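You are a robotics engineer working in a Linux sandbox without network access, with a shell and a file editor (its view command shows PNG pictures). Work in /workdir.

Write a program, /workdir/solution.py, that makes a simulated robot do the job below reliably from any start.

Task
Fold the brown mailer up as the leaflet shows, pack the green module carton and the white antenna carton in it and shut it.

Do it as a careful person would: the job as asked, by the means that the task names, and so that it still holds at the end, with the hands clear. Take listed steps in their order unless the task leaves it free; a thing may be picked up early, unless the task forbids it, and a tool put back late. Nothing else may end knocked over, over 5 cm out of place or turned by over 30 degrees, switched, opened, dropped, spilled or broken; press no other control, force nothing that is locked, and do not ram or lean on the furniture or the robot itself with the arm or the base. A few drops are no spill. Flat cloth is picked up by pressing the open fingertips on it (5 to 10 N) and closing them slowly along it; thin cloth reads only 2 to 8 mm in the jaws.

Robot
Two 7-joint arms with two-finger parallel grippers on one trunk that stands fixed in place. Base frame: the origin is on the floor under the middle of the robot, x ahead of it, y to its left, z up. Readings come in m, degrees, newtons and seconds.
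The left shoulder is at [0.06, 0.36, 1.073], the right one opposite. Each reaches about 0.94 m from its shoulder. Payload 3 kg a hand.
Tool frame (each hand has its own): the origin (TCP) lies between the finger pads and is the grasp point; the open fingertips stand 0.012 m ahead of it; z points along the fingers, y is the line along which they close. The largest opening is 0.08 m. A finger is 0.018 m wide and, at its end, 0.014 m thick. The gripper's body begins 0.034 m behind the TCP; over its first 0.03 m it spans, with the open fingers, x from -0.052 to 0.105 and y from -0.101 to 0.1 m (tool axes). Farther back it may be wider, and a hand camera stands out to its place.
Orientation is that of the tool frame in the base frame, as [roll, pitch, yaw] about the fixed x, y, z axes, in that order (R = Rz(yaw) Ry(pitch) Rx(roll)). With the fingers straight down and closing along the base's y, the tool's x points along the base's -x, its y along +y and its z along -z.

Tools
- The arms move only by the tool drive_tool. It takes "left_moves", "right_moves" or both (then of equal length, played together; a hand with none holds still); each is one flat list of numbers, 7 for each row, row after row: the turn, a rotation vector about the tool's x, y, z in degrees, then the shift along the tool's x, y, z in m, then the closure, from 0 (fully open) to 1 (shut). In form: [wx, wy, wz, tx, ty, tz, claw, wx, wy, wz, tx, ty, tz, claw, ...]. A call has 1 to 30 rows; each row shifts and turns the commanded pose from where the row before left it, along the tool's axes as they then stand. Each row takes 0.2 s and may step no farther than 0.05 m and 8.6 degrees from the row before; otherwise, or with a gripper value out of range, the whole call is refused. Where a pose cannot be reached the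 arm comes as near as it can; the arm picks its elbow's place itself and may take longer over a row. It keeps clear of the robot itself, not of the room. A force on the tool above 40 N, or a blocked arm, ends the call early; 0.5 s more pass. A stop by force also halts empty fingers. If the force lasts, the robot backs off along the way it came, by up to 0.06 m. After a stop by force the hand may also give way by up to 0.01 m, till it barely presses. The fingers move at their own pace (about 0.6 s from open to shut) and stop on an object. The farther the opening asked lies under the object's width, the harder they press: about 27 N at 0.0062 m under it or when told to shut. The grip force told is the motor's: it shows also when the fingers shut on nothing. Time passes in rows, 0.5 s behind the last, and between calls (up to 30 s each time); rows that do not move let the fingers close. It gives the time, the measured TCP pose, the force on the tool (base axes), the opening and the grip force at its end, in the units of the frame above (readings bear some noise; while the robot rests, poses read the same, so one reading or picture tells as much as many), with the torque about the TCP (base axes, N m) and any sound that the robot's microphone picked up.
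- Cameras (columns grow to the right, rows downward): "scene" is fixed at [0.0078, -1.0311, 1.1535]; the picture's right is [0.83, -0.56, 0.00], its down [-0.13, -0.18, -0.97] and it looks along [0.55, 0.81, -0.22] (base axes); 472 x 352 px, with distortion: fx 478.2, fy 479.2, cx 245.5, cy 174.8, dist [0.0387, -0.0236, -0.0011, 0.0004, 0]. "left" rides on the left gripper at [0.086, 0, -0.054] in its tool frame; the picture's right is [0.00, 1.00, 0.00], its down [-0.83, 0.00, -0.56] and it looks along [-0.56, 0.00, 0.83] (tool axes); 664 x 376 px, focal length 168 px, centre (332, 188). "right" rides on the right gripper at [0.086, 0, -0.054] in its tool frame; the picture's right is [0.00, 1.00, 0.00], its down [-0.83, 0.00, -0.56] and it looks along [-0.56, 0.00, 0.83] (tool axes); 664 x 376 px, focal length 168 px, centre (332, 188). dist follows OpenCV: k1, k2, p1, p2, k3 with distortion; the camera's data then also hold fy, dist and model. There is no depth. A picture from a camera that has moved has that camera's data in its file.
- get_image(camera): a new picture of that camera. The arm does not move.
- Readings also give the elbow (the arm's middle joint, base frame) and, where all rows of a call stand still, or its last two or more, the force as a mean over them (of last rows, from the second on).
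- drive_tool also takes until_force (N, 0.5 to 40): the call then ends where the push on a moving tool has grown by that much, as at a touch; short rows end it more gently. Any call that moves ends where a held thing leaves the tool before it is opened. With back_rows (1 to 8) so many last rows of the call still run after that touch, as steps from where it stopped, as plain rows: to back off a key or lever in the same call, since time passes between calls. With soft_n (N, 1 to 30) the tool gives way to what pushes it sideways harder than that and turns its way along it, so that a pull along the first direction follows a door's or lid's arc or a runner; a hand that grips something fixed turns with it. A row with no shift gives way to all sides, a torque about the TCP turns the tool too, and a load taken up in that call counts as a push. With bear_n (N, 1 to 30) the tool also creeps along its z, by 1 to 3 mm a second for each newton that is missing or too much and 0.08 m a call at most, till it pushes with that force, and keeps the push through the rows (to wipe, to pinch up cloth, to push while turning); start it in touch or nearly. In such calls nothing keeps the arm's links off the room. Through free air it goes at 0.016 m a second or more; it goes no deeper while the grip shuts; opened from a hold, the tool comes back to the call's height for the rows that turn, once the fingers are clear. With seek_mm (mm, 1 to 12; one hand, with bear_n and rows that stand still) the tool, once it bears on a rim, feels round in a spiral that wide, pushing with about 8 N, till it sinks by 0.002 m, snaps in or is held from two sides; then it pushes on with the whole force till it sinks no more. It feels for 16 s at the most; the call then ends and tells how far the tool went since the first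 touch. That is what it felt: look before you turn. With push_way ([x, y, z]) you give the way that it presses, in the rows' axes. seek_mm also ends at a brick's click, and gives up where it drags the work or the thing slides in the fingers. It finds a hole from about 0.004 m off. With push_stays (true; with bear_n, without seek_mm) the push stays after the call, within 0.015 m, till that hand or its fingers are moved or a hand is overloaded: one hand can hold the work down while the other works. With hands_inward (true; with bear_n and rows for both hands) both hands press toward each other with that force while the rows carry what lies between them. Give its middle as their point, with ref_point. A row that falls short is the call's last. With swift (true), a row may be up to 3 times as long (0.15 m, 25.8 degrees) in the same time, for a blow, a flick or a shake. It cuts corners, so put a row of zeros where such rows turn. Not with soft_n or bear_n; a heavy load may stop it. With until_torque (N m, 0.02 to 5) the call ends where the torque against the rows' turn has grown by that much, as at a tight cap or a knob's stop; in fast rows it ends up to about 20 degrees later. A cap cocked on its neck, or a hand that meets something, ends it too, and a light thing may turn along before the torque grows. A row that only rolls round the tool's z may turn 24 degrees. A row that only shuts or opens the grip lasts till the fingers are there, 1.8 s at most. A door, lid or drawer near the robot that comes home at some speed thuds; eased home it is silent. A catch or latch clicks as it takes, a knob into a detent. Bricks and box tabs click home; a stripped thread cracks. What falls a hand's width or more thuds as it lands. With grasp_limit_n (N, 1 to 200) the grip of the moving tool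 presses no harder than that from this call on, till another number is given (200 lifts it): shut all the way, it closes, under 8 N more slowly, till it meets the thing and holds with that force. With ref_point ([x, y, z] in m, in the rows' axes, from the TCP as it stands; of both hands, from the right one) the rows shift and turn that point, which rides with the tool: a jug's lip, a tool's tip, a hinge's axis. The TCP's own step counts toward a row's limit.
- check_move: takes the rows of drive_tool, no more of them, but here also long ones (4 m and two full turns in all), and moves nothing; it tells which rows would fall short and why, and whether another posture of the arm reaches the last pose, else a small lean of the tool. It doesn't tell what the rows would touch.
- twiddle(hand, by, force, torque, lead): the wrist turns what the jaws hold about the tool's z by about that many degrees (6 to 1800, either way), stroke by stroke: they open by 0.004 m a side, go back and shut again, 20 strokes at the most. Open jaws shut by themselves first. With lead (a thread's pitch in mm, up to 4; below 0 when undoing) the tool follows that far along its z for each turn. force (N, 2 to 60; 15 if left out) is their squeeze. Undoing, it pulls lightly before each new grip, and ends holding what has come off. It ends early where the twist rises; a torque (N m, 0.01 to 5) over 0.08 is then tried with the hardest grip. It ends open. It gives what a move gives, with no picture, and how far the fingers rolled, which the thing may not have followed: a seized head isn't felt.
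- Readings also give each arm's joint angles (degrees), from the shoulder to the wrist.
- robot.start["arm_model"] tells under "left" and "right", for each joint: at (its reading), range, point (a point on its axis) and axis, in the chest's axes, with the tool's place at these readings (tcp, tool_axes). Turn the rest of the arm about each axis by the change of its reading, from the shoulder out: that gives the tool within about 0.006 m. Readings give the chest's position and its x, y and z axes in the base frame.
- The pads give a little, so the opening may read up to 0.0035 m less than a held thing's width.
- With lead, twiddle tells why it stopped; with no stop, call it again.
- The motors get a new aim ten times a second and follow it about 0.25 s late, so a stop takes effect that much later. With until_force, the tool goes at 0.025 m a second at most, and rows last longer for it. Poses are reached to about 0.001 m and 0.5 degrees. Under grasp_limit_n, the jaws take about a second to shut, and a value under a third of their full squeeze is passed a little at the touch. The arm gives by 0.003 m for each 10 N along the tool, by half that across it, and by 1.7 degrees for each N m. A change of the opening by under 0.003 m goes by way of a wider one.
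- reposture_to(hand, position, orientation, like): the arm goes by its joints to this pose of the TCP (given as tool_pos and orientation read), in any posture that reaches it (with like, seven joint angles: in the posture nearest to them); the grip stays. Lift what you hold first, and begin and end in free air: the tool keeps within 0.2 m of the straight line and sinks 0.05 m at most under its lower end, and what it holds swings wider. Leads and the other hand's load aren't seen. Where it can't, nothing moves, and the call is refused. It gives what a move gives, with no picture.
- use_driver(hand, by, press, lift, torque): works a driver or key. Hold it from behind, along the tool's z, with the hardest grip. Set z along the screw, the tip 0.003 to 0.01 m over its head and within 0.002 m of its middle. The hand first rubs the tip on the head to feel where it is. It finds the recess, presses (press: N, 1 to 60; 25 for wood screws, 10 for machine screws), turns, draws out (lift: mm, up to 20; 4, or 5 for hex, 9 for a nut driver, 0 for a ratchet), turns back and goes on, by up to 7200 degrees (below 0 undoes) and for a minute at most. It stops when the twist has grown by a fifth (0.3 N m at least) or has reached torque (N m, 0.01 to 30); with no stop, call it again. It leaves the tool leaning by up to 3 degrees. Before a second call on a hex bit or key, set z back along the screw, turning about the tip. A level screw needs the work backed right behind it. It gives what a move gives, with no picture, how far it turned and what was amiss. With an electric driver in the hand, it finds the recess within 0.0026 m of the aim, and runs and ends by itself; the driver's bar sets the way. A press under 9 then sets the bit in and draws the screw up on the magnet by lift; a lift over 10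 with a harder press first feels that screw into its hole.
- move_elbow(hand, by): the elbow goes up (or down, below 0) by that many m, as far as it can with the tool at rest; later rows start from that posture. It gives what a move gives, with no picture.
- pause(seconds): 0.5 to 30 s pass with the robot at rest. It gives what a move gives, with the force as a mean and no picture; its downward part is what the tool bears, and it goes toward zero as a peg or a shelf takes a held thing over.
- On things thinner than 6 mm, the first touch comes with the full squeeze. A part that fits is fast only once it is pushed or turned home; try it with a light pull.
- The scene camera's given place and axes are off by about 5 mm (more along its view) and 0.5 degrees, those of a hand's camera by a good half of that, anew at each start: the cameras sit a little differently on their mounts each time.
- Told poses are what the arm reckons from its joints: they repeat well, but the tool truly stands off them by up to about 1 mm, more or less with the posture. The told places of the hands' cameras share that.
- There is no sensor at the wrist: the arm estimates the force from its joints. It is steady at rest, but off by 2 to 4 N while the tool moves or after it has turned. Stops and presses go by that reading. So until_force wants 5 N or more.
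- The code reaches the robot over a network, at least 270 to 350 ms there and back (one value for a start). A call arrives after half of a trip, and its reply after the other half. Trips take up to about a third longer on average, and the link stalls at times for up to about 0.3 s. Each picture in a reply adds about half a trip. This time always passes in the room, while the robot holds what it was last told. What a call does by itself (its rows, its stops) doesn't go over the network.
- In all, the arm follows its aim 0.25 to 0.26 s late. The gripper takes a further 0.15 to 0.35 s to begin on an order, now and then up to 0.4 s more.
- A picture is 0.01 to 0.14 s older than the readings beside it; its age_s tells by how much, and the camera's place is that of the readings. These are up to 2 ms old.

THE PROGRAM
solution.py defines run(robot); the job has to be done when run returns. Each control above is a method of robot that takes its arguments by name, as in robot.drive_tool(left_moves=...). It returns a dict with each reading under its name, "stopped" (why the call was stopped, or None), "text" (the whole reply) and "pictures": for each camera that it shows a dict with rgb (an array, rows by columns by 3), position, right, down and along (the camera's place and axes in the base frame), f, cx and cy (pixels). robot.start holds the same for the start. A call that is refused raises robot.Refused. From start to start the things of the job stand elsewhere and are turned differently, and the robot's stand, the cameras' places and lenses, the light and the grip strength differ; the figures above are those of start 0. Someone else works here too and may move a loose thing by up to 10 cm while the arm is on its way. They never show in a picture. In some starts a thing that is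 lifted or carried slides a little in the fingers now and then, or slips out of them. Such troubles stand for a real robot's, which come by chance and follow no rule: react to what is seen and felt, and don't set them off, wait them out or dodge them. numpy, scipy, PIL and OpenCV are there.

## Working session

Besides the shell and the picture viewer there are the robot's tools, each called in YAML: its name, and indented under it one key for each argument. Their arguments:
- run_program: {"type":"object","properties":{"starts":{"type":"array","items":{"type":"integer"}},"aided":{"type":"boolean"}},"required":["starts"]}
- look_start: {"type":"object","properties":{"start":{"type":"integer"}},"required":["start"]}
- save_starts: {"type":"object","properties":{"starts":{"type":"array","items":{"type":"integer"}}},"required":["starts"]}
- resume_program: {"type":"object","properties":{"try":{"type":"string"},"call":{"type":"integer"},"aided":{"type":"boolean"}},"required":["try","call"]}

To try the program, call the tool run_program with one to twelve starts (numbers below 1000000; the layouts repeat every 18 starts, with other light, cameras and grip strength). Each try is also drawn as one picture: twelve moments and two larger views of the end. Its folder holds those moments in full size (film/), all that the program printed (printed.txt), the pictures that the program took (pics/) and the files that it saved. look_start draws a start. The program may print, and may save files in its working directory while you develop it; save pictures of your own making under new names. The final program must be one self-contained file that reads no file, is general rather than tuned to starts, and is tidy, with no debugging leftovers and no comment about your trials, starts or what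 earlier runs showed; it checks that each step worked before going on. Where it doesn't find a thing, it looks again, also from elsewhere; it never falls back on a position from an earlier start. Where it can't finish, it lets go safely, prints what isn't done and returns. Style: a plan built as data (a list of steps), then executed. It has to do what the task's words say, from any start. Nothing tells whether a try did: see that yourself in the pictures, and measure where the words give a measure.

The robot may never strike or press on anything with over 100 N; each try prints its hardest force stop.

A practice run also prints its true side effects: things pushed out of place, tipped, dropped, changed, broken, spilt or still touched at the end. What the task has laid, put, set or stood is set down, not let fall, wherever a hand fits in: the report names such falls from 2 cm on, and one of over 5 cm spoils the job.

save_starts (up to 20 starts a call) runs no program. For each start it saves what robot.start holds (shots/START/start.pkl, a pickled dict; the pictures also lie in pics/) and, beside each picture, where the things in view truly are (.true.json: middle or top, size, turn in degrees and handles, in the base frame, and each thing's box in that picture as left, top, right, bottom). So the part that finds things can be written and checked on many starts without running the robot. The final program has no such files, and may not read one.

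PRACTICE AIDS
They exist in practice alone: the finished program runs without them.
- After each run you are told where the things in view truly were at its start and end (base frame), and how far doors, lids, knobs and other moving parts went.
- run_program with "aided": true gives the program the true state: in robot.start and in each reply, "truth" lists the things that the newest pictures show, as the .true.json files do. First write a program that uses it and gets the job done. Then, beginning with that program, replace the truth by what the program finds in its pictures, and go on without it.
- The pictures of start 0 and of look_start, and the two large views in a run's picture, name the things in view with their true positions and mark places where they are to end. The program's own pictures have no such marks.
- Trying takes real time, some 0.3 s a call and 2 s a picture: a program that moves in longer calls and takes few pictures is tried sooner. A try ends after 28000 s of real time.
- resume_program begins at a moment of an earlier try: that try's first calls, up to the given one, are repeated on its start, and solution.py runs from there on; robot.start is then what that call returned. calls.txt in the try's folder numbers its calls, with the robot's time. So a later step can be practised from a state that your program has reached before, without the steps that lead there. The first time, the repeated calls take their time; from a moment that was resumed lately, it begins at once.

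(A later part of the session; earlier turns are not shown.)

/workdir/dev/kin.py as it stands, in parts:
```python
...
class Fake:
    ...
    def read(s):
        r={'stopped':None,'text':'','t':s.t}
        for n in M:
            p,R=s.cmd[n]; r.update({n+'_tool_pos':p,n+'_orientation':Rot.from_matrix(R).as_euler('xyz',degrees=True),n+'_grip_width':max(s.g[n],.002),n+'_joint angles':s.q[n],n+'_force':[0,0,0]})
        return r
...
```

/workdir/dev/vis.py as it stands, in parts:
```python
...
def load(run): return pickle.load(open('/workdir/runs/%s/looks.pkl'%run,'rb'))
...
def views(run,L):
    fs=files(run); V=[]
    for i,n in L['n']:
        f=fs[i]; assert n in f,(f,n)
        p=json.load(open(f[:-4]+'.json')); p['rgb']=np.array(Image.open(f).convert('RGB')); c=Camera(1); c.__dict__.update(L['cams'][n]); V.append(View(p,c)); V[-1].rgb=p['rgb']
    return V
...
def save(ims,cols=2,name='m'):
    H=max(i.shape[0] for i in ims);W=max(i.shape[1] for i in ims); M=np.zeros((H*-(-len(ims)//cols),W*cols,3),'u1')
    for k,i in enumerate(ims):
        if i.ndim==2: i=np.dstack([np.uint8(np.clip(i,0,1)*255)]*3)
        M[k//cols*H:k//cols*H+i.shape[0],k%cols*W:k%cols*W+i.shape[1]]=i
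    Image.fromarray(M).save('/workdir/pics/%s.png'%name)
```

run_program:
  starts: [26,27,28,29,30,31,34,35]
  aided: true

```text
start 26: the program ran to its end; ended at 987 s after 435 calls; force stops 0; side effects: none; picture: runs/069_start26/film.png
truly, at the start (base frame, m): brown mailer middle [0.656, -0.016, 0.741], turned 48.0 degrees; green module carton middle [0.647, 0.475, 0.749], turned -102.0 degrees; brown mailer inside top [0.653, -0.014, 0.743], turned 48.0 degrees; white antenna carton middle [0.671, -0.29, 0.749], turned -129.0 degrees; brown mailer right lid wing middle [0.592, 0.19, 0.741], turned to 0.0 degrees (shut 90.0, open 0.0); brown mailer right back ear middle [0.67, 0.136, 0.741], turned to 0.0 degrees (shut 90.0, open 0.0); brown mailer tuck flap middle [0.454, 0.165, 0.741], turned to -0.0 degrees (shut 90.0, open 0.0); brown mailer lid middle [0.519, 0.107, 0.741], turned to 0.0 degrees (shut 90.0, open 0.0); brown mailer left front ear middle [0.643, -0.169, 0.741], turned to -0.0 degrees (shut 90.0, open 0.0); brown mailer left inner wall middle [0.524, -0.165, 0.741], turned to 0.0 degrees (shut 90.0, open 0.0); brown mailer left wall top middle [0.546, -0.139, 0.741], turned to 0.0 degrees (shut 90.0, open 0.0); brown mailer left outer wall middle [0.57, -0.113, 0.741], turned to 0.0 degrees (shut 90.0, open 0.0); brown mailer back wall middle [0.587, 0.046, 0.741], turned to -0.0 degrees (shut 90.0, open 0.0); brown mailer right wall top middle [0.766, 0.107, 0.741], turned to 0.0 degrees (shut 90.0, open 0.0); brown mailer right inner wall middle [0.789, 0.132, 0.741], turned to 0.0 degrees (shut 90.0, open 0.0); brown mailer right outer wall middle [0.743, 0.081, 0.741], turned to 0.0 degrees (shut 90.0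, open 0.0)
truly, at the end (base frame, m): red test plug middle [0.659, -0.4, 0.746], turned 90.0 degrees; brown mailer right wall top middle [0.468, -0.114, 0.805], turned to 86.6 degrees (shut 90.0, open 0.0); red test plug middle [0.659, -0.44, 0.746], turned 90.0 degrees; yellow test plug middle [0.659, -0.46, 0.746], turned 90.0 degrees; brown mailer right outer wall middle [0.468, -0.118, 0.773], turned to 89.6 degrees (shut 90.0, open 0.0); brown mailer left wall top middle [0.465, 0.076, 0.805], turned to 86.4 degrees (shut 90.0, open 0.0); yellow test plug middle [0.659, -0.5, 0.746], turned 90.0 degrees; brown mailer left outer wall middle [0.465, 0.08, 0.773], turned to 89.6 degrees (shut 90.0, open 0.0); brown mailer left inner wall middle [0.466, 0.072, 0.774], turned to 92.9 degrees (shut 90.0, open 0.0); green test plug middle [0.659, -0.52, 0.746], turned 90.0 degrees; red test lead middle [0.781, -0.42, 0.743]; blue test plug middle [0.659, 0.555, 0.746], turned 90.0 degrees; brown mailer lid middle [0.467, -0.019, 0.802], turned to 91.0 degrees (shut 90.0, open 0.0); brown mailer back wall middle [0.528, -0.018, 0.773], turned to 91.2 degrees (shut 90.0, open 0.0); green test plug middle [0.659, -0.56, 0.746], turned 90.0 degrees; yellow test lead middle [0.781, -0.48, 0.743]
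truly, parts that move: brown mailer right lid wing turns from 90 (shut) to 0 (open) degrees: 0 at the start, -1.5 to 172 on the way, 97.3 at the end; brown mailer right back ear turns from 90 (shut) to 0 (open) degrees: 0 at the start, -43.3 to 172 on the way, 89.5 at the end; brown mailer tuck flap turns from 90 (shut) to 0 (open) degrees: -0 at the start, -1.2 to 115.7 on the way, 88.6 at the end; brown mailer lid turns from 90 (shut) to 0 (open) degrees: 0 at the start, -1.2 to 91 on the way, 91 at the end; brown mailer left front ear turns from 90 (shut) to 0 (open) degrees: -0 at the start, -50.6 to 172 on the way, 89.5 at the end; brown mailer left inner wall turns from 90 (shut) to 0 (open) degrees: 0 at the start, 0 to 109.6 on the way, 92.9 at the end; brown mailer left wall top turns from 90 (shut) to 0 (open) degrees: 0 at the start, -0.5 to 99 on the way, 86.4 at the end; brown mailer left outer wall turns from 90 (shut) to 0 (open) degrees: 0 at the start, -3.9 to 90.6 on the way, 89.6 at the end
The mailer is folded, packed and shut.

start 27: the program ran to its end; ended at 1034 s after 479 calls; force stops 0; side effects: none; picture: runs/069_start27/film.png
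truly, at the start (base frame, m): brown mailer middle [0.63, -0.004, 0.741], turned 91.0 degrees; green module carton middle [0.492, 0.286, 0.749], turned -90.0 degrees; brown mailer inside top [0.626, -0.004, 0.743], turned 91.0 degrees; white antenna carton middle [0.707, -0.391, 0.749], turned 34.0 degrees; brown mailer right back ear middle [0.535, 0.116, 0.741], turned to 0.0 degrees (shut 90.0, open 0.0); brown mailer right inner wall middle [0.625, 0.195, 0.741], turned to 0.0 degrees (shut 90.0, open 0.0); brown mailer right lid wing middle [0.442, 0.102, 0.741], turned to 0.0 degrees (shut 90.0, open 0.0); brown mailer right wall top middle [0.626, 0.161, 0.741], turned to 0.0 degrees (shut 90.0, open 0.0); brown mailer right outer wall middle [0.627, 0.126, 0.741], turned to 0.0 degrees (shut 90.0, open 0.0); brown mailer left inner wall middle [0.635, -0.203, 0.741], turned to 0.0 degrees (shut 90.0, open 0.0); blue test plug middle [0.609, 0.405, 0.746], turned 90.0 degrees; brown mailer left wall top middle [0.634, -0.169, 0.741], turned to 0.0 degrees (shut 90.0, open 0.0); brown mailer back wall middle [0.537, -0.006, 0.741], turned to -0.0 degrees (shut 90.0, open 0.0); brown mailer left outer wall middle [0.633, -0.134, 0.741], turned to 0.0 degrees (shut 90.0, open 0.0); brown mailer lid middle [0.445, -0.008, 0.741], turned to 0.0 degrees (shut 90.0, open 0.0); brown mailer right front ear middle [0.718, 0.121, 0.741], turned to -0.0 degrees (shut 90.0, open 0.0)
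truly, at the end (base frame, m): blue test plug middle [0.609, 0.405, 0.746], turned 90.0 degrees; blue test plug middle [0.609, 0.445, 0.746], turned 90.0 degrees; brown mailer left wall top middle [0.469, 0.116, 0.805], turned to 85.6 degrees (shut 90.0, open 0.0); grey test plug middle [0.609, 0.465, 0.746], turned 90.0 degrees; brown mailer left outer wall middle [0.469, 0.12, 0.773], turned to 89.6 degrees (shut 90.0, open 0.0); brown mailer left inner wall middle [0.469, 0.112, 0.774], turned to 93.8 degrees (shut 90.0, open 0.0); grey test plug middle [0.609, 0.505, 0.746], turned 90.0 degrees; brown mailer right wall top middle [0.471, -0.074, 0.805], turned to 86.3 degrees (shut 90.0, open 0.0); blue test lead middle [0.73, 0.425, 0.743]; brown mailer right outer wall middle [0.471, -0.077, 0.773], turned to 89.6 degrees (shut 90.0, open 0.0); black test plug middle [0.609, 0.525, 0.746], turned 90.0 degrees; brown mailer right inner wall middle [0.471, -0.07, 0.774], turned to 93.0 degrees (shut 90.0, open 0.0); grey test lead middle [0.73, 0.485, 0.743]; red test plug middle [0.609, -0.55, 0.746], turned 90.0 degrees; black test plug middle [0.609, 0.565, 0.746], turned 90.0 degrees; brown mailer lid middle [0.471, 0.021, 0.802], turned to 91.0 degrees (shut 90.0, open 0.0)
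truly, parts that move: brown mailer right back ear turns from 90 (shut) to 0 (open) degrees: 0 at the start, -41.5 to 172 on the way, 89.6 at the end; brown mailer right inner wall turns from 90 (shut) to 0 (open) degrees: 0 at the start, -0.1 to 109.3 on the way, 93 at the end; brown mailer right lid wing turns from 90 (shut) to 0 (open) degrees: 0 at the start, -1.5 to 170.9 on the way, 97.3 at the end; brown mailer right wall top turns from 90 (shut) to 0 (open) degrees: 0 at the start, -0.5 to 98.8 on the way, 86.3 at the end; brown mailer right outer wall turns from 90 (shut) to 0 (open) degrees: 0 at the start, 0 to 90.6 on the way, 89.6 at the end; brown mailer left inner wall turns from 90 (shut) to 0 (open) degrees: 0 at the start, -0.1 to 109.5 on the way, 93.8 at the end; brown mailer left wall top turns from 90 (shut) to 0 (open) degrees: 0 at the start, -0.6 to 98.6 on the way, 85.6 at the end; brown mailer back wall turns from 90 (shut) to 0 (open) degrees: -0 at the start, -0 to 151.3 on the way, 91.2 at the end
Trouble in 'make room': the green carton is not under the hand
The mailer is folded, packed and shut.

start 28: the program ran to its end; ended at 994 s after 439 calls; force stops 0; side effects: none; picture: runs/069_start28/film.png
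truly, at the start (base frame, m): brown mailer middle [0.549, 0.049, 0.741], turned -82.0 degrees; green module carton middle [0.723, 0.378, 0.749], turned -56.0 degrees; brown mailer inside top [0.553, 0.049, 0.743], turned -82.0 degrees; white antenna carton middle [0.593, -0.333, 0.749], turned 87.0 degrees; brown mailer left inner wall middle [0.522, 0.246, 0.741], turned to 0.0 degrees (shut 90.0, open 0.0); brown mailer right inner wall middle [0.577, -0.149, 0.741], turned to 0.0 degrees (shut 90.0, open 0.0); brown mailer left wall top middle [0.527, 0.212, 0.741], turned to 0.0 degrees (shut 90.0, open 0.0); brown mailer right wall top middle [0.572, -0.115, 0.741], turned to 0.0 degrees (shut 90.0, open 0.0); brown mailer left outer wall middle [0.532, 0.178, 0.741], turned to 0.0 degrees (shut 90.0, open 0.0); brown mailer right outer wall middle [0.567, -0.08, 0.741], turned to 0.0 degrees (shut 90.0, open 0.0); brown mailer right front ear middle [0.475, -0.085, 0.741], turned to -0.0 degrees (shut 90.0, open 0.0); brown mailer left front ear middle [0.442, 0.157, 0.741], turned to -0.0 degrees (shut 90.0, open 0.0); brown mailer left back ear middle [0.623, 0.183, 0.741], turned to 0.0 degrees (shut 90.0, open 0.0); brown mailer right back ear middle [0.657, -0.06, 0.741], turned to 0.0 degrees (shut 90.0, open 0.0); blue test plug middle [0.659, 0.455, 0.746], turned 90.0 degrees; blue test plug middle [0.659, 0.495, 0.746], turned 90.0 degrees
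truly, at the end (base frame, m): brown mailer middle [0.484, 0.001, 0.741], turned -91.0 degrees; brown mailer left wall top middle [0.485, 0.096, 0.805], turned to 83.1 degrees (shut 90.0, open 0.0); brown mailer right wall top middle [0.483, -0.094, 0.805], turned to 84.9 degrees (shut 90.0, open 0.0); blue test plug middle [0.659, 0.455, 0.746], turned 90.0 degrees; brown mailer left outer wall middle [0.485, 0.099, 0.773], turned to 89.6 degrees (shut 90.0, open 0.0); brown mailer right outer wall middle [0.483, -0.098, 0.773], turned to 89.6 degrees (shut 90.0, open 0.0); brown mailer left inner wall middle [0.485, 0.092, 0.774], turned to 96.2 degrees (shut 90.0, open 0.0); blue test plug middle [0.659, 0.495, 0.746], turned 90.0 degrees; grey test plug middle [0.659, 0.515, 0.746], turned 90.0 degrees; grey test plug middle [0.659, 0.555, 0.746], turned 90.0 degrees; blue test lead middle [0.78, 0.475, 0.743]; brown mailer lid middle [0.484, 0.001, 0.803], turned to 90.5 degrees (shut 90.0, open 0.0); brown mailer back wall middle [0.545, 0.0, 0.773], turned to 91.1 degrees (shut 90.0, open 0.0); black test plug middle [0.659, 0.575, 0.746], turned 90.0 degrees; red test lead middle [0.781, -0.52, 0.743]; brown mailer front wall middle [0.422, 0.001, 0.773], turned to 89.2 degrees (shut 90.0, open 0.0)
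truly, parts that move: brown mailer left inner wall turns from 90 (shut) to 0 (open) degrees: 0 at the start, 0 to 110.3 on the way, 96.2 at the end; brown mailer right inner wall turns from 90 (shut) to 0 (open) degrees: 0 at the start, -0.1 to 110.8 on the way, 94.4 at the end; brown mailer left wall top turns from 90 (shut) to 0 (open) degrees: 0 at the start, -0.5 to 98.9 on the way, 83.1 at the end; brown mailer right wall top turns from 90 (shut) to 0 (open) degrees: 0 at the start, -0.5 to 98.7 on the way, 84.9 at the end; brown mailer left outer wall turns from 90 (shut) to 0 (open) degrees: 0 at the start, -3 to 90.6 on the way, 89.6 at the end; brown mailer right outer wall turns from 90 (shut) to 0 (open) degrees: 0 at the start, 0 to 90.6 on the way, 89.6 at the end; brown mailer right front ear turns from 90 (shut) to 0 (open) degrees: -0 at the start, -47 to 172 on the way, 89.7 at the end; brown mailer left front ear turns from 90 (shut) to 0 (open) degrees: -0 at the start, -47 to 172 on the way, 89.8 at the end
The mailer is folded, packed and shut.

start 29: the program ran to its end; ended at 830 s after 411 calls; force stops 1, the hardest at 40 N; side effects: none; picture: runs/069_start29/film.png
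truly, at the start (base frame, m): brown mailer middle [0.557, 0.126, 0.741], turned -152.0 degrees; green module carton middle [0.462, 0.33, 0.749], turned 138.0 degrees; brown mailer inside top [0.559, 0.122, 0.743], turned -152.0 degrees; white antenna carton middle [0.419, -0.148, 0.749], turned -172.0 degrees; brown mailer left front ear middle [0.623, 0.264, 0.741], turned to -0.0 degrees (shut 90.0, open 0.0); blue test plug middle [0.609, 0.505, 0.746], turned 90.0 degrees; brown mailer tuck flap middle [0.684, -0.115, 0.741], turned to -0.0 degrees (shut 90.0, open 0.0); brown mailer front wall middle [0.514, 0.208, 0.741], turned to 0.0 degrees (shut 90.0, open 0.0); brown mailer right lid wing middle [0.546, -0.09, 0.741], turned to 0.0 degrees (shut 90.0, open 0.0); brown mailer lid middle [0.643, -0.038, 0.741], turned to 0.0 degrees (shut 90.0, open 0.0); blue test plug middle [0.609, 0.545, 0.746], turned 90.0 degrees; grey test plug middle [0.609, 0.565, 0.746], turned 90.0 degrees; brown mailer left outer wall middle [0.672, 0.186, 0.741], turned to 0.0 degrees (shut 90.0, open 0.0); brown mailer back wall middle [0.6, 0.043, 0.741], turned to -0.0 degrees (shut 90.0, open 0.0); brown mailer left wall top middle [0.703, 0.202, 0.741], turned to 0.0 degrees (shut 90.0, open 0.0); brown mailer right back ear middle [0.491, -0.013, 0.741], turned to 0.0 degrees (shut 90.0, open 0.0)
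truly, at the end (base frame, m): brown mailer middle [0.468, 0.022, 0.741], turned -90.0 degrees; green module carton middle [0.472, 0.056, 0.752], turned 180.0 degrees; brown mailer inside top [0.472, 0.022, 0.743], turned -90.0 degrees; white antenna carton middle [0.56, -0.328, 0.749], turned -180.0 degrees; brown mailer left lid wing middle [0.537, 0.132, 0.865], turned to 0.4 degrees (shut 90.0, open 0.0); brown mailer right lid wing middle [0.537, -0.089, 0.865], turned to -1.2 degrees (shut 90.0, open 0.0); brown mailer left wall top middle [0.468, 0.117, 0.805], turned to 88.9 degrees (shut 90.0, open 0.0); brown mailer left back ear middle [0.504, 0.117, 0.773], turned to 89.7 degrees (shut 90.0, open 0.0); brown mailer left outer wall middle [0.468, 0.12, 0.773], turned to 89.6 degrees (shut 90.0, open 0.0); brown mailer left inner wall middle [0.468, 0.113, 0.774], turned to 90.4 degrees (shut 90.0, open 0.0); blue test plug middle [0.609, 0.505, 0.746], turned 90.0 degrees; brown mailer right wall top middle [0.468, -0.073, 0.805], turned to 84.2 degrees (shut 90.0, open 0.0); brown mailer tuck flap middle [0.542, 0.022, 0.952], turned to 0.0 degrees (shut 90.0, open 0.0); brown mailer right outer wall middle [0.468, -0.077, 0.773], turned to 89.6 degrees (shut 90.0, open 0.0); brown mailer lid middle [0.537, 0.022, 0.864], turned to -0.0 degrees (shut 90.0, open 0.0); brown mailer right inner wall middle [0.468, -0.07, 0.774], turned to 95.1 degrees (shut 90.0, open 0.0)
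truly, parts that move: brown mailer left front ear turns from 90 (shut) to 0 (open) degrees: -0 at the start, -49.2 to 172 on the way, 89.6 at the end; brown mailer tuck flap turns from 90 (shut) to 0 (open) degrees: -0 at the start, -0 to -0 on the way, 0 at the end; brown mailer front wall turns from 90 (shut) to 0 (open) degrees: 0 at the start, 0 to 153.6 on the way, 89.3 at the end; brown mailer right lid wing turns from 90 (shut) to 0 (open) degrees: 0 at the start, -1.5 to 6.2 on the way, -1.2 at the end; brown mailer lid turns from 90 (shut) to 0 (open) degrees: 0 at the start, -0.1 to 4.6 on the way, -0 at the end; brown mailer left outer wall turns from 90 (shut) to 0 (open) degrees: 0 at the start, -4.2 to 90.6 on the way, 89.6 at the end; brown mailer back wall turns from 90 (shut) to 0 (open) degrees: -0 at the start, -0 to 152.8 on the way, 86.5 at the end; brown mailer left wall top turns from 90 (shut) to 0 (open) degrees: 0 at the start, -0.6 to 98.8 on the way, 88.9 at the end
Trouble in 'pack the white antenna carton': right hand out of reach, approached as far as the arm can: row 8 (row 8: joint 4 at its end (1 is at the shoulder); short by 0.035 m and 2.0 degrees)
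Trouble in 'pack the white antenna carton': right hand out of reach, approached as far as the arm can: row 8 (row 8: joint 4 at its end (1 is at the shoulder); short by 0.035 m and 2.0 degrees)
Trouble in 'pack the white antenna carton': right hand out of reach, approached as far as the arm can: row 8 (row 8: joint 4 at its end (1 is at the shoulder); short by 0.035 m and 2.0 degrees)
Trouble in 'pack the white antenna carton': right hand out of reach, approached as far as the arm can: row 8 (row 8: joint 4 at its end (1 is at the shoulder); short by 0.035 m and 2.0 degrees)
Trouble in 'pack the white antenna carton': right hand out of reach, approached as far as the arm can: row 8 (row 8: joint 4 at its end (1 is at the shoulder); short by 0.035 m and 2.0 degrees)
Not done: pack the white antenna carton; fold the tuck flap; fold the right wing; fold the left wing; shut the lid; press the lid home; end

start 30: the program ran to its end; ended at 1053 s after 470 calls; force stops 0; side effects: none; picture: runs/069_start30/film.png
truly, at the start (base frame, m): brown mailer middle [0.55, -0.053, 0.741], turned 142.0 degrees; green module carton middle [0.514, 0.259, 0.749], turned 121.0 degrees; brown mailer inside top [0.548, -0.056, 0.743], turned 142.0 degrees; white antenna carton middle [0.465, -0.386, 0.749], turned -27.0 degrees; brown mailer right front ear middle [0.511, 0.094, 0.741], turned to -0.0 degrees (shut 90.0, open 0.0); brown mailer front wall middle [0.608, 0.02, 0.741], turned to 0.0 degrees (shut 90.0, open 0.0); blue test plug middle [0.609, 0.455, 0.746], turned 90.0 degrees; brown mailer left lid wing middle [0.523, -0.267, 0.741], turned to 0.0 degrees (shut 90.0, open 0.0); brown mailer left back ear middle [0.59, -0.201, 0.741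], turned to 0.0 degrees (shut 90.0, open 0.0); brown mailer right outer wall middle [0.448, 0.027, 0.741], turned to 0.0 degrees (shut 90.0, open 0.0); brown mailer right wall top middle [0.421, 0.049, 0.741], turned to 0.0 degrees (shut 90.0, open 0.0); brown mailer right inner wall middle [0.394, 0.07, 0.741], turned to 0.0 degrees (shut 90.0, open 0.0); brown mailer left wall top middle [0.68, -0.155, 0.741], turned to 0.0 degrees (shut 90.0, open 0.0); blue test plug middle [0.609, 0.495, 0.746], turned 90.0 degrees; brown mailer left outer wall middle [0.653, -0.134, 0.741], turned to 0.0 degrees (shut 90.0, open 0.0); brown mailer left inner wall middle [0.707, -0.176, 0.741], turned to 0.0 degrees (shut 90.0, open 0.0)
truly, at the end (base frame, m): blue test plug middle [0.609, 0.455, 0.746], turned 90.0 degrees; brown mailer left wall top middle [0.472, 0.111, 0.805], turned to 88.8 degrees (shut 90.0, open 0.0); brown mailer left outer wall middle [0.472, 0.115, 0.773], turned to 89.6 degrees (shut 90.0, open 0.0); brown mailer left inner wall middle [0.472, 0.107, 0.774], turned to 90.5 degrees (shut 90.0, open 0.0); blue test plug middle [0.609, 0.495, 0.746], turned 90.0 degrees; red test plug middle [0.609, -0.5, 0.746], turned 90.0 degrees; brown mailer right wall top middle [0.469, -0.079, 0.805], turned to 86.8 degrees (shut 90.0, open 0.0); grey test plug middle [0.609, 0.515, 0.746], turned 90.0 degrees; brown mailer right outer wall middle [0.468, -0.083, 0.773], turned to 89.6 degrees (shut 90.0, open 0.0); brown mailer right inner wall middle [0.469, -0.075, 0.774], turned to 92.5 degrees (shut 90.0, open 0.0); blue test lead middle [0.73, 0.475, 0.743]; grey test plug middle [0.609, 0.555, 0.746], turned 90.0 degrees; brown mailer lid middle [0.47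, 0.016, 0.802], turned to 90.9 degrees (shut 90.0, open 0.0); brown mailer back wall middle [0.531, 0.015, 0.773], turned to 91.2 degrees (shut 90.0, open 0.0); black test plug middle [0.609, 0.575, 0.746], turned 90.0 degrees; red test lead middle [0.731, -0.52, 0.743]
truly, parts that move: brown mailer right front ear turns from 90 (shut) to 0 (open) degrees: -0 at the start, -48.8 to 172 on the way, 89.5 at the end; brown mailer front wall turns from 90 (shut) to 0 (open) degrees: 0 at the start, 0 to 153.4 on the way, 89.1 at the end; brown mailer left lid wing turns from 90 (shut) to 0 (open) degrees: 0 at the start, -1.5 to 172 on the way, 97.7 at the end; brown mailer left back ear turns from 90 (shut) to 0 (open) degrees: 0 at the start, -40.9 to 172 on the way, 89.6 at the end; brown mailer right outer wall turns from 90 (shut) to 0 (open) degrees: 0 at the start, -0.4 to 90.6 on the way, 89.6 at the end; brown mailer right wall top turns from 90 (shut) to 0 (open) degrees: 0 at the start, -0.5 to 98.8 on the way, 86.8 at the end; brown mailer right inner wall turns from 90 (shut) to 0 (open) degrees: 0 at the start, 0 to 110 on the way, 92.5 at the end; brown mailer left wall top turns from 90 (shut) to 0 (open) degrees: 0 at the start, -0.5 to 98.6 on the way, 88.8 at the end
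The mailer is folded, packed and shut.

start 31: the program ran to its end; ended at 969 s after 474 calls; force stops 4, the hardest at 51 N; side effects: trial antenna is still touched; picture: runs/069_start31/film.png
truly, at the start (base frame, m): brown mailer middle [0.489, 0.06, 0.741], turned -98.0 degrees; green module carton middle [0.572, 0.392, 0.749], turned -149.0 degrees; brown mailer inside top [0.493, 0.06, 0.743], turned -98.0 degrees; white antenna carton middle [0.644, -0.159, 0.749], turned 165.0 degrees; brown mailer right back ear middle [0.563, -0.074, 0.741], turned to 0.0 degrees (shut 90.0, open 0.0); brown mailer right lid wing middle [0.657, -0.076, 0.741], turned to 0.0 degrees (shut 90.0, open 0.0); brown mailer left inner wall middle [0.518, 0.257, 0.741], turned to 0.0 degrees (shut 90.0, open 0.0); brown mailer left wall top middle [0.513, 0.223, 0.741], turned to 0.0 degrees (shut 90.0, open 0.0); brown mailer right inner wall middle [0.461, -0.137, 0.741], turned to 0.0 degrees (shut 90.0, open 0.0); brown mailer left back ear middle [0.598, 0.168, 0.741], turned to 0.0 degrees (shut 90.0, open 0.0); brown mailer right wall top middle [0.466, -0.103, 0.741], turned to 0.0 degrees (shut 90.0, open 0.0); brown mailer left outer wall middle [0.508, 0.189, 0.741], turned to 0.0 degrees (shut 90.0, open 0.0); brown mailer right outer wall middle [0.471, -0.069, 0.741], turned to 0.0 degrees (shut 90.0, open 0.0); brown mailer left lid wing middle [0.689, 0.143, 0.741], turned to 0.0 degrees (shut 90.0, open 0.0); blue test plug middle [0.659, 0.505, 0.746], turned 90.0 degrees; brown mailer lid middle [0.672, 0.034, 0.741], turned to -0.0 degrees (shut 90.0, open 0.0)
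truly, at the end (base frame, m): brown mailer middle [0.401, 0.312, 0.741], turned 175.0 degrees; green module carton middle [0.428, 0.304, 0.752], turned 85.0 degrees; brown mailer inside top [0.401, 0.308, 0.743], turned 175.0 degrees; white antenna carton middle [0.211, 0.217, 0.771], turned 105.0 degrees; brown mailer left lid wing middle [0.507, 0.246, 0.865], turned to 0.5 degrees (shut 90.0, open 0.0); brown mailer right lid wing middle [0.287, 0.264, 0.865], turned to 0.9 degrees (shut 90.0, open 0.0); brown mailer left wall top middle [0.496, 0.304, 0.805], turned to 82.8 degrees (shut 90.0, open 0.0); brown mailer right outer wall middle [0.303, 0.32, 0.773], turned to 89.6 degrees (shut 90.0, open 0.0); brown mailer right wall top middle [0.306, 0.32, 0.805], turned to 81.6 degrees (shut 90.0, open 0.0); brown mailer right inner wall middle [0.31, 0.32, 0.774], turned to 97.7 degrees (shut 90.0, open 0.0); brown mailer left outer wall middle [0.499, 0.304, 0.773], turned to 89.6 degrees (shut 90.0, open 0.0); brown mailer left inner wall middle [0.492, 0.305, 0.774], turned to 96.5 degrees (shut 90.0, open 0.0); brown mailer tuck flap middle [0.397, 0.259, 0.952], turned to -0.0 degrees (shut 90.0, open 0.0); brown mailer lid middle [0.397, 0.255, 0.864], turned to 1.3 degrees (shut 90.0, open 0.0); brown mailer back wall middle [0.396, 0.251, 0.773], turned to 91.2 degrees (shut 90.0, open 0.0); brown mailer front wall middle [0.406, 0.373, 0.773], turned to 89.8 degrees (shut 90.0, open 0.0)
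truly, parts that move: brown mailer right back ear turns from 90 (shut) to 0 (open) degrees: 0 at the start, -43.9 to 172 on the way, 89.6 at the end; brown mailer right lid wing turns from 90 (shut) to 0 (open) degrees: 0 at the start, -1.5 to 5.7 on the way, 0.9 at the end; brown mailer left inner wall turns from 90 (shut) to 0 (open) degrees: 0 at the start, -0.1 to 111 on the way, 96.5 at the end; brown mailer left wall top turns from 90 (shut) to 0 (open) degrees: 0 at the start, -0.6 to 98.7 on the way, 82.8 at the end; brown mailer right inner wall turns from 90 (shut) to 0 (open) degrees: 0 at the start, -0.2 to 109 on the way, 97.7 at the end; brown mailer left back ear turns from 90 (shut) to 0 (open) degrees: 0 at the start, -43.9 to 172 on the way, 89.7 at the end; brown mailer right wall top turns from 90 (shut) to 0 (open) degrees: 0 at the start, -0.5 to 98.9 on the way, 81.6 at the end; brown mailer left outer wall turns from 90 (shut) to 0 (open) degrees: 0 at the start, -3.1 to 90.6 on the way, 89.6 at the end
Trouble in 'lock the left side wall': stopped in row 8 (right hand): the force on the tool passed its limit at 40 N (the readings are from after the stop); the commanded pose is now the measured one
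Trouble in 'lock the left side wall': stopped in row 16 (left hand): the force on the tool passed its limit at 40 N (the readings are from after the stop); the commanded pose is now the measured one
Trouble in 'pack the white antenna carton': stopped in row 4 (right hand): the force on the tool passed its limit at 51 N (the readings are from after the stop); the commanded pose is now the measured one
Trouble in 'pack the white antenna carton': stopped in row 15 (right hand): the held thing left the tool; the commanded pose is now the measured one
Trouble in 'pack the white antenna carton': stopped in row 4 (right hand): the force on the tool passed its limit at 50 N (the readings are from after the stop); the commanded pose is now the measured one
Trouble in 'pack the white antenna carton': right hand out of reach, approached as far as the arm can: row 25 (row 25: the arm would meet the other arm; short by 0.012 m and 2.0 degrees)
Trouble in drawing back: right hand out of reach, approached as far as the arm can: row 1 (row 1: the arm would meet the other arm; short by 0.014 m and 0.0 degrees)
Trouble in drawing back: right hand out of reach, approached as far as the arm can: row 1 (row 1: the arm would meet the other arm; short by 0.014 m and 0.0 degrees)
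Trouble in drawing back: right hand out of reach, approached as far as the arm can: row 1 (row 1: the arm would meet the other arm; short by 0.014 m and 0.0 degrees)
Trouble in drawing back: right hand out of reach, approached as far as the arm can: row 1 (row 1: the arm would meet the other arm; short by 0.014 m and 0.0 degrees)
Not done: pack the white antenna carton; fold the tuck flap; fold the right wing; fold the left wing; shut the lid; press the lid home; end

start 34: the program ran to its end; ended at 933 s after 425 calls; force stops 0; side effects: none; picture: runs/069_start34/film.png
truly, at the start (base frame, m): brown mailer middle [0.526, 0.043, 0.741], turned -133.0 degrees; green module carton middle [0.733, 0.329, 0.749], turned -116.0 degrees; brown mailer inside top [0.529, 0.04, 0.743], turned -133.0 degrees; white antenna carton middle [0.637, -0.385, 0.749], turned -20.0 degrees; brown mailer left front ear middle [0.544, 0.195, 0.741], turned to -0.0 degrees (shut 90.0, open 0.0); brown mailer left outer wall middle [0.616, 0.137, 0.741], turned to 0.0 degrees (shut 90.0, open 0.0); brown mailer left wall top middle [0.64, 0.163, 0.741], turned to 0.0 degrees (shut 90.0, open 0.0); brown mailer front wall middle [0.459, 0.106, 0.741], turned to 0.0 degrees (shut 90.0, open 0.0); brown mailer right lid wing middle [0.586, -0.165, 0.741], turned to 0.0 degrees (shut 90.0, open 0.0); brown mailer left inner wall middle [0.663, 0.188, 0.741], turned to 0.0 degrees (shut 90.0, open 0.0); brown mailer right back ear middle [0.509, -0.109, 0.741], turned to 0.0 degrees (shut 90.0, open 0.0); brown mailer right inner wall middle [0.39, -0.102, 0.741], turned to 0.0 degrees (shut 90.0, open 0.0); brown mailer right wall top middle [0.413, -0.077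, 0.741], turned to 0.0 degrees (shut 90.0, open 0.0); brown mailer right outer wall middle [0.437, -0.052, 0.741], turned to 0.0 degrees (shut 90.0, open 0.0); brown mailer left back ear middle [0.677, 0.069, 0.741], turned to 0.0 degrees (shut 90.0, open 0.0); brown mailer lid middle [0.661, -0.084, 0.741], turned to 0.0 degrees (shut 90.0, open 0.0)
truly, at the end (base frame, m): brown mailer left wall top middle [0.471, 0.111, 0.805], turned to 87.1 degrees (shut 90.0, open 0.0); blue test plug middle [0.659, 0.455, 0.746], turned 90.0 degrees; brown mailer left outer wall middle [0.471, 0.114, 0.773], turned to 89.6 degrees (shut 90.0, open 0.0); brown mailer left inner wall middle [0.471, 0.107, 0.774], turned to 92.2 degrees (shut 90.0, open 0.0); brown mailer right wall top middle [0.465, -0.08, 0.805], turned to 85.2 degrees (shut 90.0, open 0.0); blue test plug middle [0.659, 0.495, 0.746], turned 90.0 degrees; red test plug middle [0.659, -0.5, 0.746], turned 90.0 degrees; brown mailer right outer wall middle [0.465, -0.083, 0.773], turned to 89.6 degrees (shut 90.0, open 0.0); brown mailer right inner wall middle [0.465, -0.076, 0.774], turned to 94.1 degrees (shut 90.0, open 0.0); grey test plug middle [0.659, 0.515, 0.746], turned 90.0 degrees; grey test plug middle [0.659, 0.555, 0.746], turned 90.0 degrees; brown mailer lid middle [0.468, 0.015, 0.802], turned to 91.1 degrees (shut 90.0, open 0.0); brown mailer back wall middle [0.529, 0.014, 0.773], turned to 91.1 degrees (shut 90.0, open 0.0); blue test lead middle [0.78, 0.475, 0.743]; black test plug middle [0.659, 0.575, 0.746], turned 90.0 degrees; red test lead middle [0.781, -0.52, 0.743]
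truly, parts that move: brown mailer left front ear turns from 90 (shut) to 0 (open) degrees: -0 at the start, -45.1 to 172 on the way, 89.5 at the end; brown mailer left outer wall turns from 90 (shut) to 0 (open) degrees: 0 at the start, -2.9 to 90.6 on the way, 89.6 at the end; brown mailer left wall top turns from 90 (shut) to 0 (open) degrees: 0 at the start, -0.5 to 98.7 on the way, 87.1 at the end; brown mailer front wall turns from 90 (shut) to 0 (open) degrees: 0 at the start, 0 to 152.4 on the way, 89.2 at the end; brown mailer right lid wing turns from 90 (shut) to 0 (open) degrees: 0 at the start, -1.5 to 172 on the way, 97.4 at the end; brown mailer left inner wall turns from 90 (shut) to 0 (open) degrees: 0 at the start, 0 to 108.9 on the way, 92.2 at the end; brown mailer right back ear turns from 90 (shut) to 0 (open) degrees: 0 at the start, -38.9 to 172 on the way, 89.6 at the end; brown mailer right inner wall turns from 90 (shut) to 0 (open) degrees: 0 at the start, 0 to 109.6 on the way, 94.1 at the end
The mailer is folded, packed and shut.

start 35: the program ran to its end; ended at 966 s after 441 calls; force stops 0; side effects: none; picture: runs/069_start35/film.png
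truly, at the start (base frame, m): brown mailer middle [0.553, 0.015, 0.741], turned -115.0 degrees; green module carton middle [0.656, 0.349, 0.749], turned 47.0 degrees; brown mailer inside top [0.557, 0.014, 0.743], turned -115.0 degrees; white antenna carton middle [0.557, -0.29, 0.749], turned -49.0 degrees; brown mailer right lid wing middle [0.676, -0.162, 0.741], turned to 0.0 degrees (shut 90.0, open 0.0); brown mailer right back ear middle [0.586, -0.134, 0.741], turned to 0.0 degrees (shut 90.0, open 0.0); brown mailer lid middle [0.721, -0.061, 0.741], turned to 0.0 degrees (shut 90.0, open 0.0); brown mailer right outer wall middle [0.499, -0.103, 0.741], turned to 0.0 degrees (shut 90.0, open 0.0); brown mailer right wall top middle [0.485, -0.135, 0.741], turned to 0.0 degrees (shut 90.0, open 0.0); brown mailer back wall middle [0.638, -0.023, 0.741], turned to -0.0 degrees (shut 90.0, open 0.0); brown mailer left front ear middle [0.521, 0.165, 0.741], turned to -0.0 degrees (shut 90.0, open 0.0); brown mailer left inner wall middle [0.636, 0.197, 0.741], turned to 0.0 degrees (shut 90.0, open 0.0); brown mailer right inner wall middle [0.47, -0.166, 0.741], turned to 0.0 degrees (shut 90.0, open 0.0); brown mailer left wall top middle [0.622, 0.165, 0.741], turned to 0.0 degrees (shut 90.0, open 0.0); brown mailer tuck flap middle [0.801, -0.098, 0.741], turned to -0.0 degrees (shut 90.0, open 0.0); brown mailer left outer wall middle [0.607, 0.134, 0.741], turned to 0.0 degrees (shut 90.0, open 0.0)
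truly, at the end (base frame, m): brown mailer left wall top middle [0.465, 0.112, 0.805], turned to 86.0 degrees (shut 90.0, open 0.0); brown mailer left outer wall middle [0.465, 0.116, 0.773], turned to 89.6 degrees (shut 90.0, open 0.0); brown mailer left inner wall middle [0.465, 0.108, 0.774], turned to 93.3 degrees (shut 90.0, open 0.0); brown mailer right wall top middle [0.465, -0.078, 0.805], turned to 82.5 degrees (shut 90.0, open 0.0); blue test plug middle [0.709, 0.455, 0.746], turned 90.0 degrees; brown mailer right outer wall middle [0.465, -0.082, 0.773], turned to 89.6 degrees (shut 90.0, open 0.0); brown mailer right inner wall middle [0.465, -0.074, 0.774], turned to 96.8 degrees (shut 90.0, open 0.0); blue test plug middle [0.709, 0.495, 0.746], turned 90.0 degrees; grey test plug middle [0.709, 0.515, 0.746], turned 90.0 degrees; brown mailer lid middle [0.465, 0.017, 0.802], turned to 91.0 degrees (shut 90.0, open 0.0); brown mailer back wall middle [0.526, 0.017, 0.773], turned to 91.2 degrees (shut 90.0, open 0.0); grey test plug middle [0.709, 0.555, 0.746], turned 90.0 degrees; black test plug middle [0.709, 0.575, 0.746], turned 90.0 degrees; brown mailer front wall middle [0.403, 0.017, 0.773], turned to 89.2 degrees (shut 90.0, open 0.0); blue test lead middle [0.83, 0.475, 0.743]; black test plug middle [0.709, 0.615, 0.746], turned 90.0 degrees
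truly, parts that move: brown mailer right lid wing turns from 90 (shut) to 0 (open) degrees: 0 at the start, -1.5 to 169.9 on the way, 96.6 at the end; brown mailer right back ear turns from 90 (shut) to 0 (open) degrees: 0 at the start, -42 to 172 on the way, 89.6 at the end; brown mailer lid turns from 90 (shut) to 0 (open) degrees: 0 at the start, -1.6 to 91 on the way, 91 at the end; brown mailer right outer wall turns from 90 (shut) to 0 (open) degrees: 0 at the start, 0 to 90.6 on the way, 89.6 at the end; brown mailer right wall top turns from 90 (shut) to 0 (open) degrees: 0 at the start, -0.5 to 98.6 on the way, 82.5 at the end; brown mailer back wall turns from 90 (shut) to 0 (open) degrees: -0 at the start, -0.4 to 151.4 on the way, 91.2 at the end; brown mailer left front ear turns from 90 (shut) to 0 (open) degrees: -0 at the start, -49.3 to 172 on the way, 89.5 at the end; brown mailer left inner wall turns from 90 (shut) to 0 (open) degrees: 0 at the start, 0 to 109.4 on the way, 93.3 at the end
The mailer is folded, packed and shut.
```

```bash
cd /workdir && python3 dev/s.py | grep -v "^  FAIL right hand out" | cut -c1-330; awk '/^STEP/{n=$2} n==17' runs/069_start29/log.txt | cut -c1-260 | head -8; awk '/^STEP/{n=$2} n==17' runs/069_start31/log.txt | cut -c1-170 | head -44
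```

```text
== 069_start26 last 23 986.4 08:57 
 [S0] #1 w7 0.72 e1 [S16] among#28 True [S17] among#33 True [S19] #36 rlw=127/97 [S21] #40 l=102/85 [S22] #42 l=102/91
== 069_start27 last 23 1034.3 08:57 
 [S1] #3 g1 0.00 e0 
  FAIL the green carton is not under the hand')
 [S16] among#33 True [S17] among#37 True [S19] #40 rlw=83/97 [S20] #42 l=-9/-1 llw=105/97 [S21] #44 l=100/86 [S22] #46 l=101/91
== 069_start28 last 23 993.7 08:57 
 [S0] #1 w7 0.72 e1 [S15] #22 lwt=90/82 [S16] #24 g1 0.00 e0 among#28 True [S17] #30 w1 0.60 e1 #31 w1 0.52 e1 #32 w1 0.39 e519 #33 w1 0.07 e771 among#34 False among#37 True [S19] #40 rlw=126/98 [S20] #42 llw=105/97 [S21] #44 l=100/84 [S22] #46 l=100/90
== 069_start29 last 17 804.8 08:57 
 [S2] stop@105.2 [S16] among#30 True [S17] #32 w1 0.96 e277 
 [S17] #35 w1 0.96 e278 
 [S17] #38 w1 0.96 e278 
 [S17] #41 w1 0.96 e278 
 [S17] #44 w1 0.96 e278 

== 069_start30 last 23 1052.4 08:57 
 [S16] among#31 True [S17] among#36 True [S19] #39 rlw=82/97 [S20] #41 l=-9/-1 llw=106/97 [S21] #43 l=100/86 [S22] #45 l=99/90
== 069_start31 last 17 935.8 08:57 
 [S14] #21 rwt=90/81 [S15] stop@602.1 
  FAIL stopped in row 8 (right hand): the force on the tool passed its limit at 40 N
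 #23 lwt=109/55 liw=49/61 [S15] #24 low=72/51 stop@644.3 
  FAIL stopped in row 16 (left hand): the force on the tool passed its limit at 40 N
 #25 liw=53/39 [S15] #27 lwt=90/82 [S16] among#32 True [S17] stop@809.0 
  FAIL stopped in row 4 (right hand): the force on the tool passed its limit at 51 N
 [S17] stop@854.5 
  FAIL stopped in row 15 (right hand): the held thing left the tool; the commanded pose is now the measured one')
 [S17] stop@898.6 
  FAIL stopped in row 4 (right hand): the force on the tool passed its limit at 50 N
 [S17] 

== 069_start34 last 23 932.5 08:57 
 [S16] #24 g1 0.00 e0 among#28 True [S17] among#32 True [S19] #35 rlw=113/97 [S20] #37 l=-8/0 llw=106/98 [S22] #41 l=100/91
== 069_start35 last 23 965.4 08:57 
 [S14] #21 rwt=90/82 [S16] #25 g1 0.25 e57 among#29 True [S17] among#33 True [S19] #36 rlw=81/97 [S20] #38 l=-10/-1 llw=106/98 [S22] #42 l=101/91
STEP 17 pack the white antenna carton 703.7
   carton#31 white 3 [ 561.9 -327.3    0.6] 0.72 [1.9 0.7 0.6]
708.8 R 353 -16 220 0 0 0 80 w77.8 | 
   carton#32 white 1 [ 282.2 -308.    90.6] 0.96 [-277.8   20.   -89.4]
713.5 R 322 94 170 90 20 0 80 w77.8 | 
719.1 R 332 -184 106 91 0 0 52 err [-0.7 34.   7.3 -0.2  2.4 -0.1] w55.5 | 
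FAIL Trouble('right hand out of reach, approached as far as the arm can: row 8 (row 8: joint 4 at its end (1 is at the shoulder); short by 0.035 m and 2.0 degrees)') [[3, 6, -1, 136, 31, 41, -112], [-47, -86, 88, 174, 90, 88, -131]]
   snap 84 
STEP 17 pack the white antenna carton 784.3
789.9 R 254 184 106 1 0 0 52 | 
791.4 R 254 184 46 1 0 0 52 | 
   carton#34 white 1 [ 648.8 -239.4    0.1] 0.97 [ 0.8 -0.4  0.1]
794.1 R 256 184 6 1 0 0 52 | 
796.2 R 256 184 6 1 0 0 0 w28.4 | W=(648,-238,749,-180,0)
797.5 R 256 184 24 1 0 0 0 w28.4 | W=(648,-238,767,-180,0)
800.4 R 230 0 30 0 0 0 0 w28.4 | W=(464,-210,773,179,0) box=(437,45,741,-17,0) l=2 rlw=2
   see#35 [436.7  44.4 -16.9] 0.53 rwt=90/81 riw=90/97 lwt=90/82 liw=90/96 | 
806.9 R 33 3 88 0 -12 0 0 w28.4 | W=(428,14,831,163,11) box=(389,160,741,-38,0) bw=88 rlw=0
809.0 R 33 3 36 0 -12 0 0 err [-7.   1.  46.7  1.1  3.5  3. ] w28.4 | W=(431,20,826,164,9) stopped in row 4 (right hand): the force on the tool passed its limit at 51 N (
FAIL Trouble('stopped in row 4 (right hand): the force on the tool passed its limit at 51 N (the readings are from after the stop); the commanded pose is now the measured
   snap 99 G=(412,183,752,143,0)
811.9 R 26 4 100 1 -9 3 0 err [ 1.3 -0.3 -1.1] w28.4 | W=(430,19,842,164,9)
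816.2 R 210 286 101 17 0 0 0 err [ 1.6 -0.3  1.4] w28.4 | W=(646,-240,845,-180,0)
818.0 R 210 286 30 17 0 0 0 err [2.  0.3 0.7] w28.4 | W=(647,-241,774,-180,0)
819.9 R 210 286 22 17 0 0 0 w28.4 | W=(647,-239,766,-180,0)
821.3 R 210 286 16 17 0 0 0 w28.4 | W=(647,-238,760,-180,0)
822.8 R 210 286 11 17 0 0 0 w28.4 | W=(647,-238,755,-180,0)
824.1 R 210 286 7 17 0 0 0 w28.4 | W=(647,-239,751,-180,0)
825.4 R 210 286 4 17 0 0 0 err [0.4 0.1 1.6] w28.4 | W=(647,-239,749,-180,0)
826.9 R 210 286 4 17 0 0 40 | 
829.2 R 210 286 104 17 0 0 40 | 
833.3 R 294 218 170 107 19 6 80 err [-0.8 -1.2  1.2] | 
   see#36 [388.8 160.  -36.9] 0.61 lwt=90/82 liw=90/96 | 
STEP 17 pack the white antenna carton 836.8
843.1 R 162 446 106 37 0 0 52 | 
844.6 R 162 446 46 37 0 0 52 err [-0.2 -0.1  1.5] | 
   carton#38 white 1 [ 647.2 -238.9   -0. ] 0.99 [ 0.2  0.1 -0. ]
847.6 R 164 446 6 37 0 0 52 | 
849.5 R 164 446 6 37 0 0 0 w28.4 | 
850.8 R 164 446 24 37 0 0 0 w28.4 | W=(647,-238,767,-180,0)
854.5 R 230 0 30 0 0 0 0 err [-30.9 196.7  -3.8  16.1   0.1  -0.3] | W=(504,-160,749,167,0) stopped in row 15 (right hand): the held thing left the tool; the commanded po
FAIL Trouble('stopped in row 15 (right hand): the held thing left the tool; the commanded pose is now the measured one') [[14, 6, -12, 136, 32, 42, -113], [52, 21, -15, 1
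   snap 109 
861.4 R 265 413 170 127 16 12 80 err [ 0.3  1.4 -0.8] | 
863.3 reposture 1 [ 0.6 -0.2  0.2  0.   0.1  0. ] [4, 6, -2, 135, 31, 42, -112]
864.4 L -214 52 171 -53 -16 -12 80 | 
865.5 L -214 52 171 -53 -16 -12 80 | 
866.9 L -227 43 213 -53 -16 -12 80 | 
868.6 L -215 53 170 -53 -16 -12 80 | 
   see#39 [388.8 160.1 -37. ] 0.62 lwt=90/82 | 
STEP 17 pack the white antenna carton 871.7
878.3 R 186 284 106 23 0 0 52 | 
```

```bash
cd /workdir && cat > /tmp/v.py <<'E'
exec(open('/workdir/dev/vis.py').read())
ims=[]
for run,i in (('069_start29',32),('069_start28',30)):
    V=views(run,load(run)[i]); ims+=[V[0].rgb[:300,100:560],V[0].maps['white'][:300,100:560],V[0].table[:300,100:560]]
save(ims,3)
E
python3 /tmp/v.py;  awk '/^STEP/{n=$2} n==15' runs/069_start31/log.txt | cut -c1-150 | sed -n '18,25p;33,48p' | grep -v "| $"
```

```text
598.1 L -89 0 25 0 0 0 24 err [ 1.8 -0.1  1.4] | lbe=92 lfe=93 liw=60 lwt=99
599.8 L -89 0 25 0 0 0 25 | lbe=90
602.1 L -95 0 32 0 0 0 3 err [-0.7 -0.1 -3.6] w9.0 | box=(466,20,742,-1,0) lfe=90 liw=111 lwt=70 stopped in row 8 (right hand): the force on the tool 
FAIL Trouble('stopped in row 8 (right hand): the force on the tool passed its limit at 40 N (the readings are from after the stop); the commanded pose
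   snap 62 
606.3 L -96 0 28 0 -1 0 30 | liw=93 low=89
608.0 L -96 0 73 0 -1 0 30 | liw=61 low=51 lwt=55
644.3 L -79 0 54 0 0 0 50 err [ -4.2   2.3  37.5   1.1 -38.9  -0.2] w74.4 | lbe=97 lfe=92 liw=39 low=67 lwt=74 stopped in row 16 (left hand): the forc
FAIL Trouble('stopped in row 16 (left hand): the force on the tool passed its limit at 40 N (the readings are from after the stop); the commanded pose
   snap 71 lbe=95 low=65
647.4 L -84 2 92 1 -39 0 50 err [ 1.  -0.6 -1.2] | low=74 lwt=64
649.9 L -112 2 127 1 -39 0 50 err [ 0.9 -0.7 -1.4] | low=51 lwt=56
```

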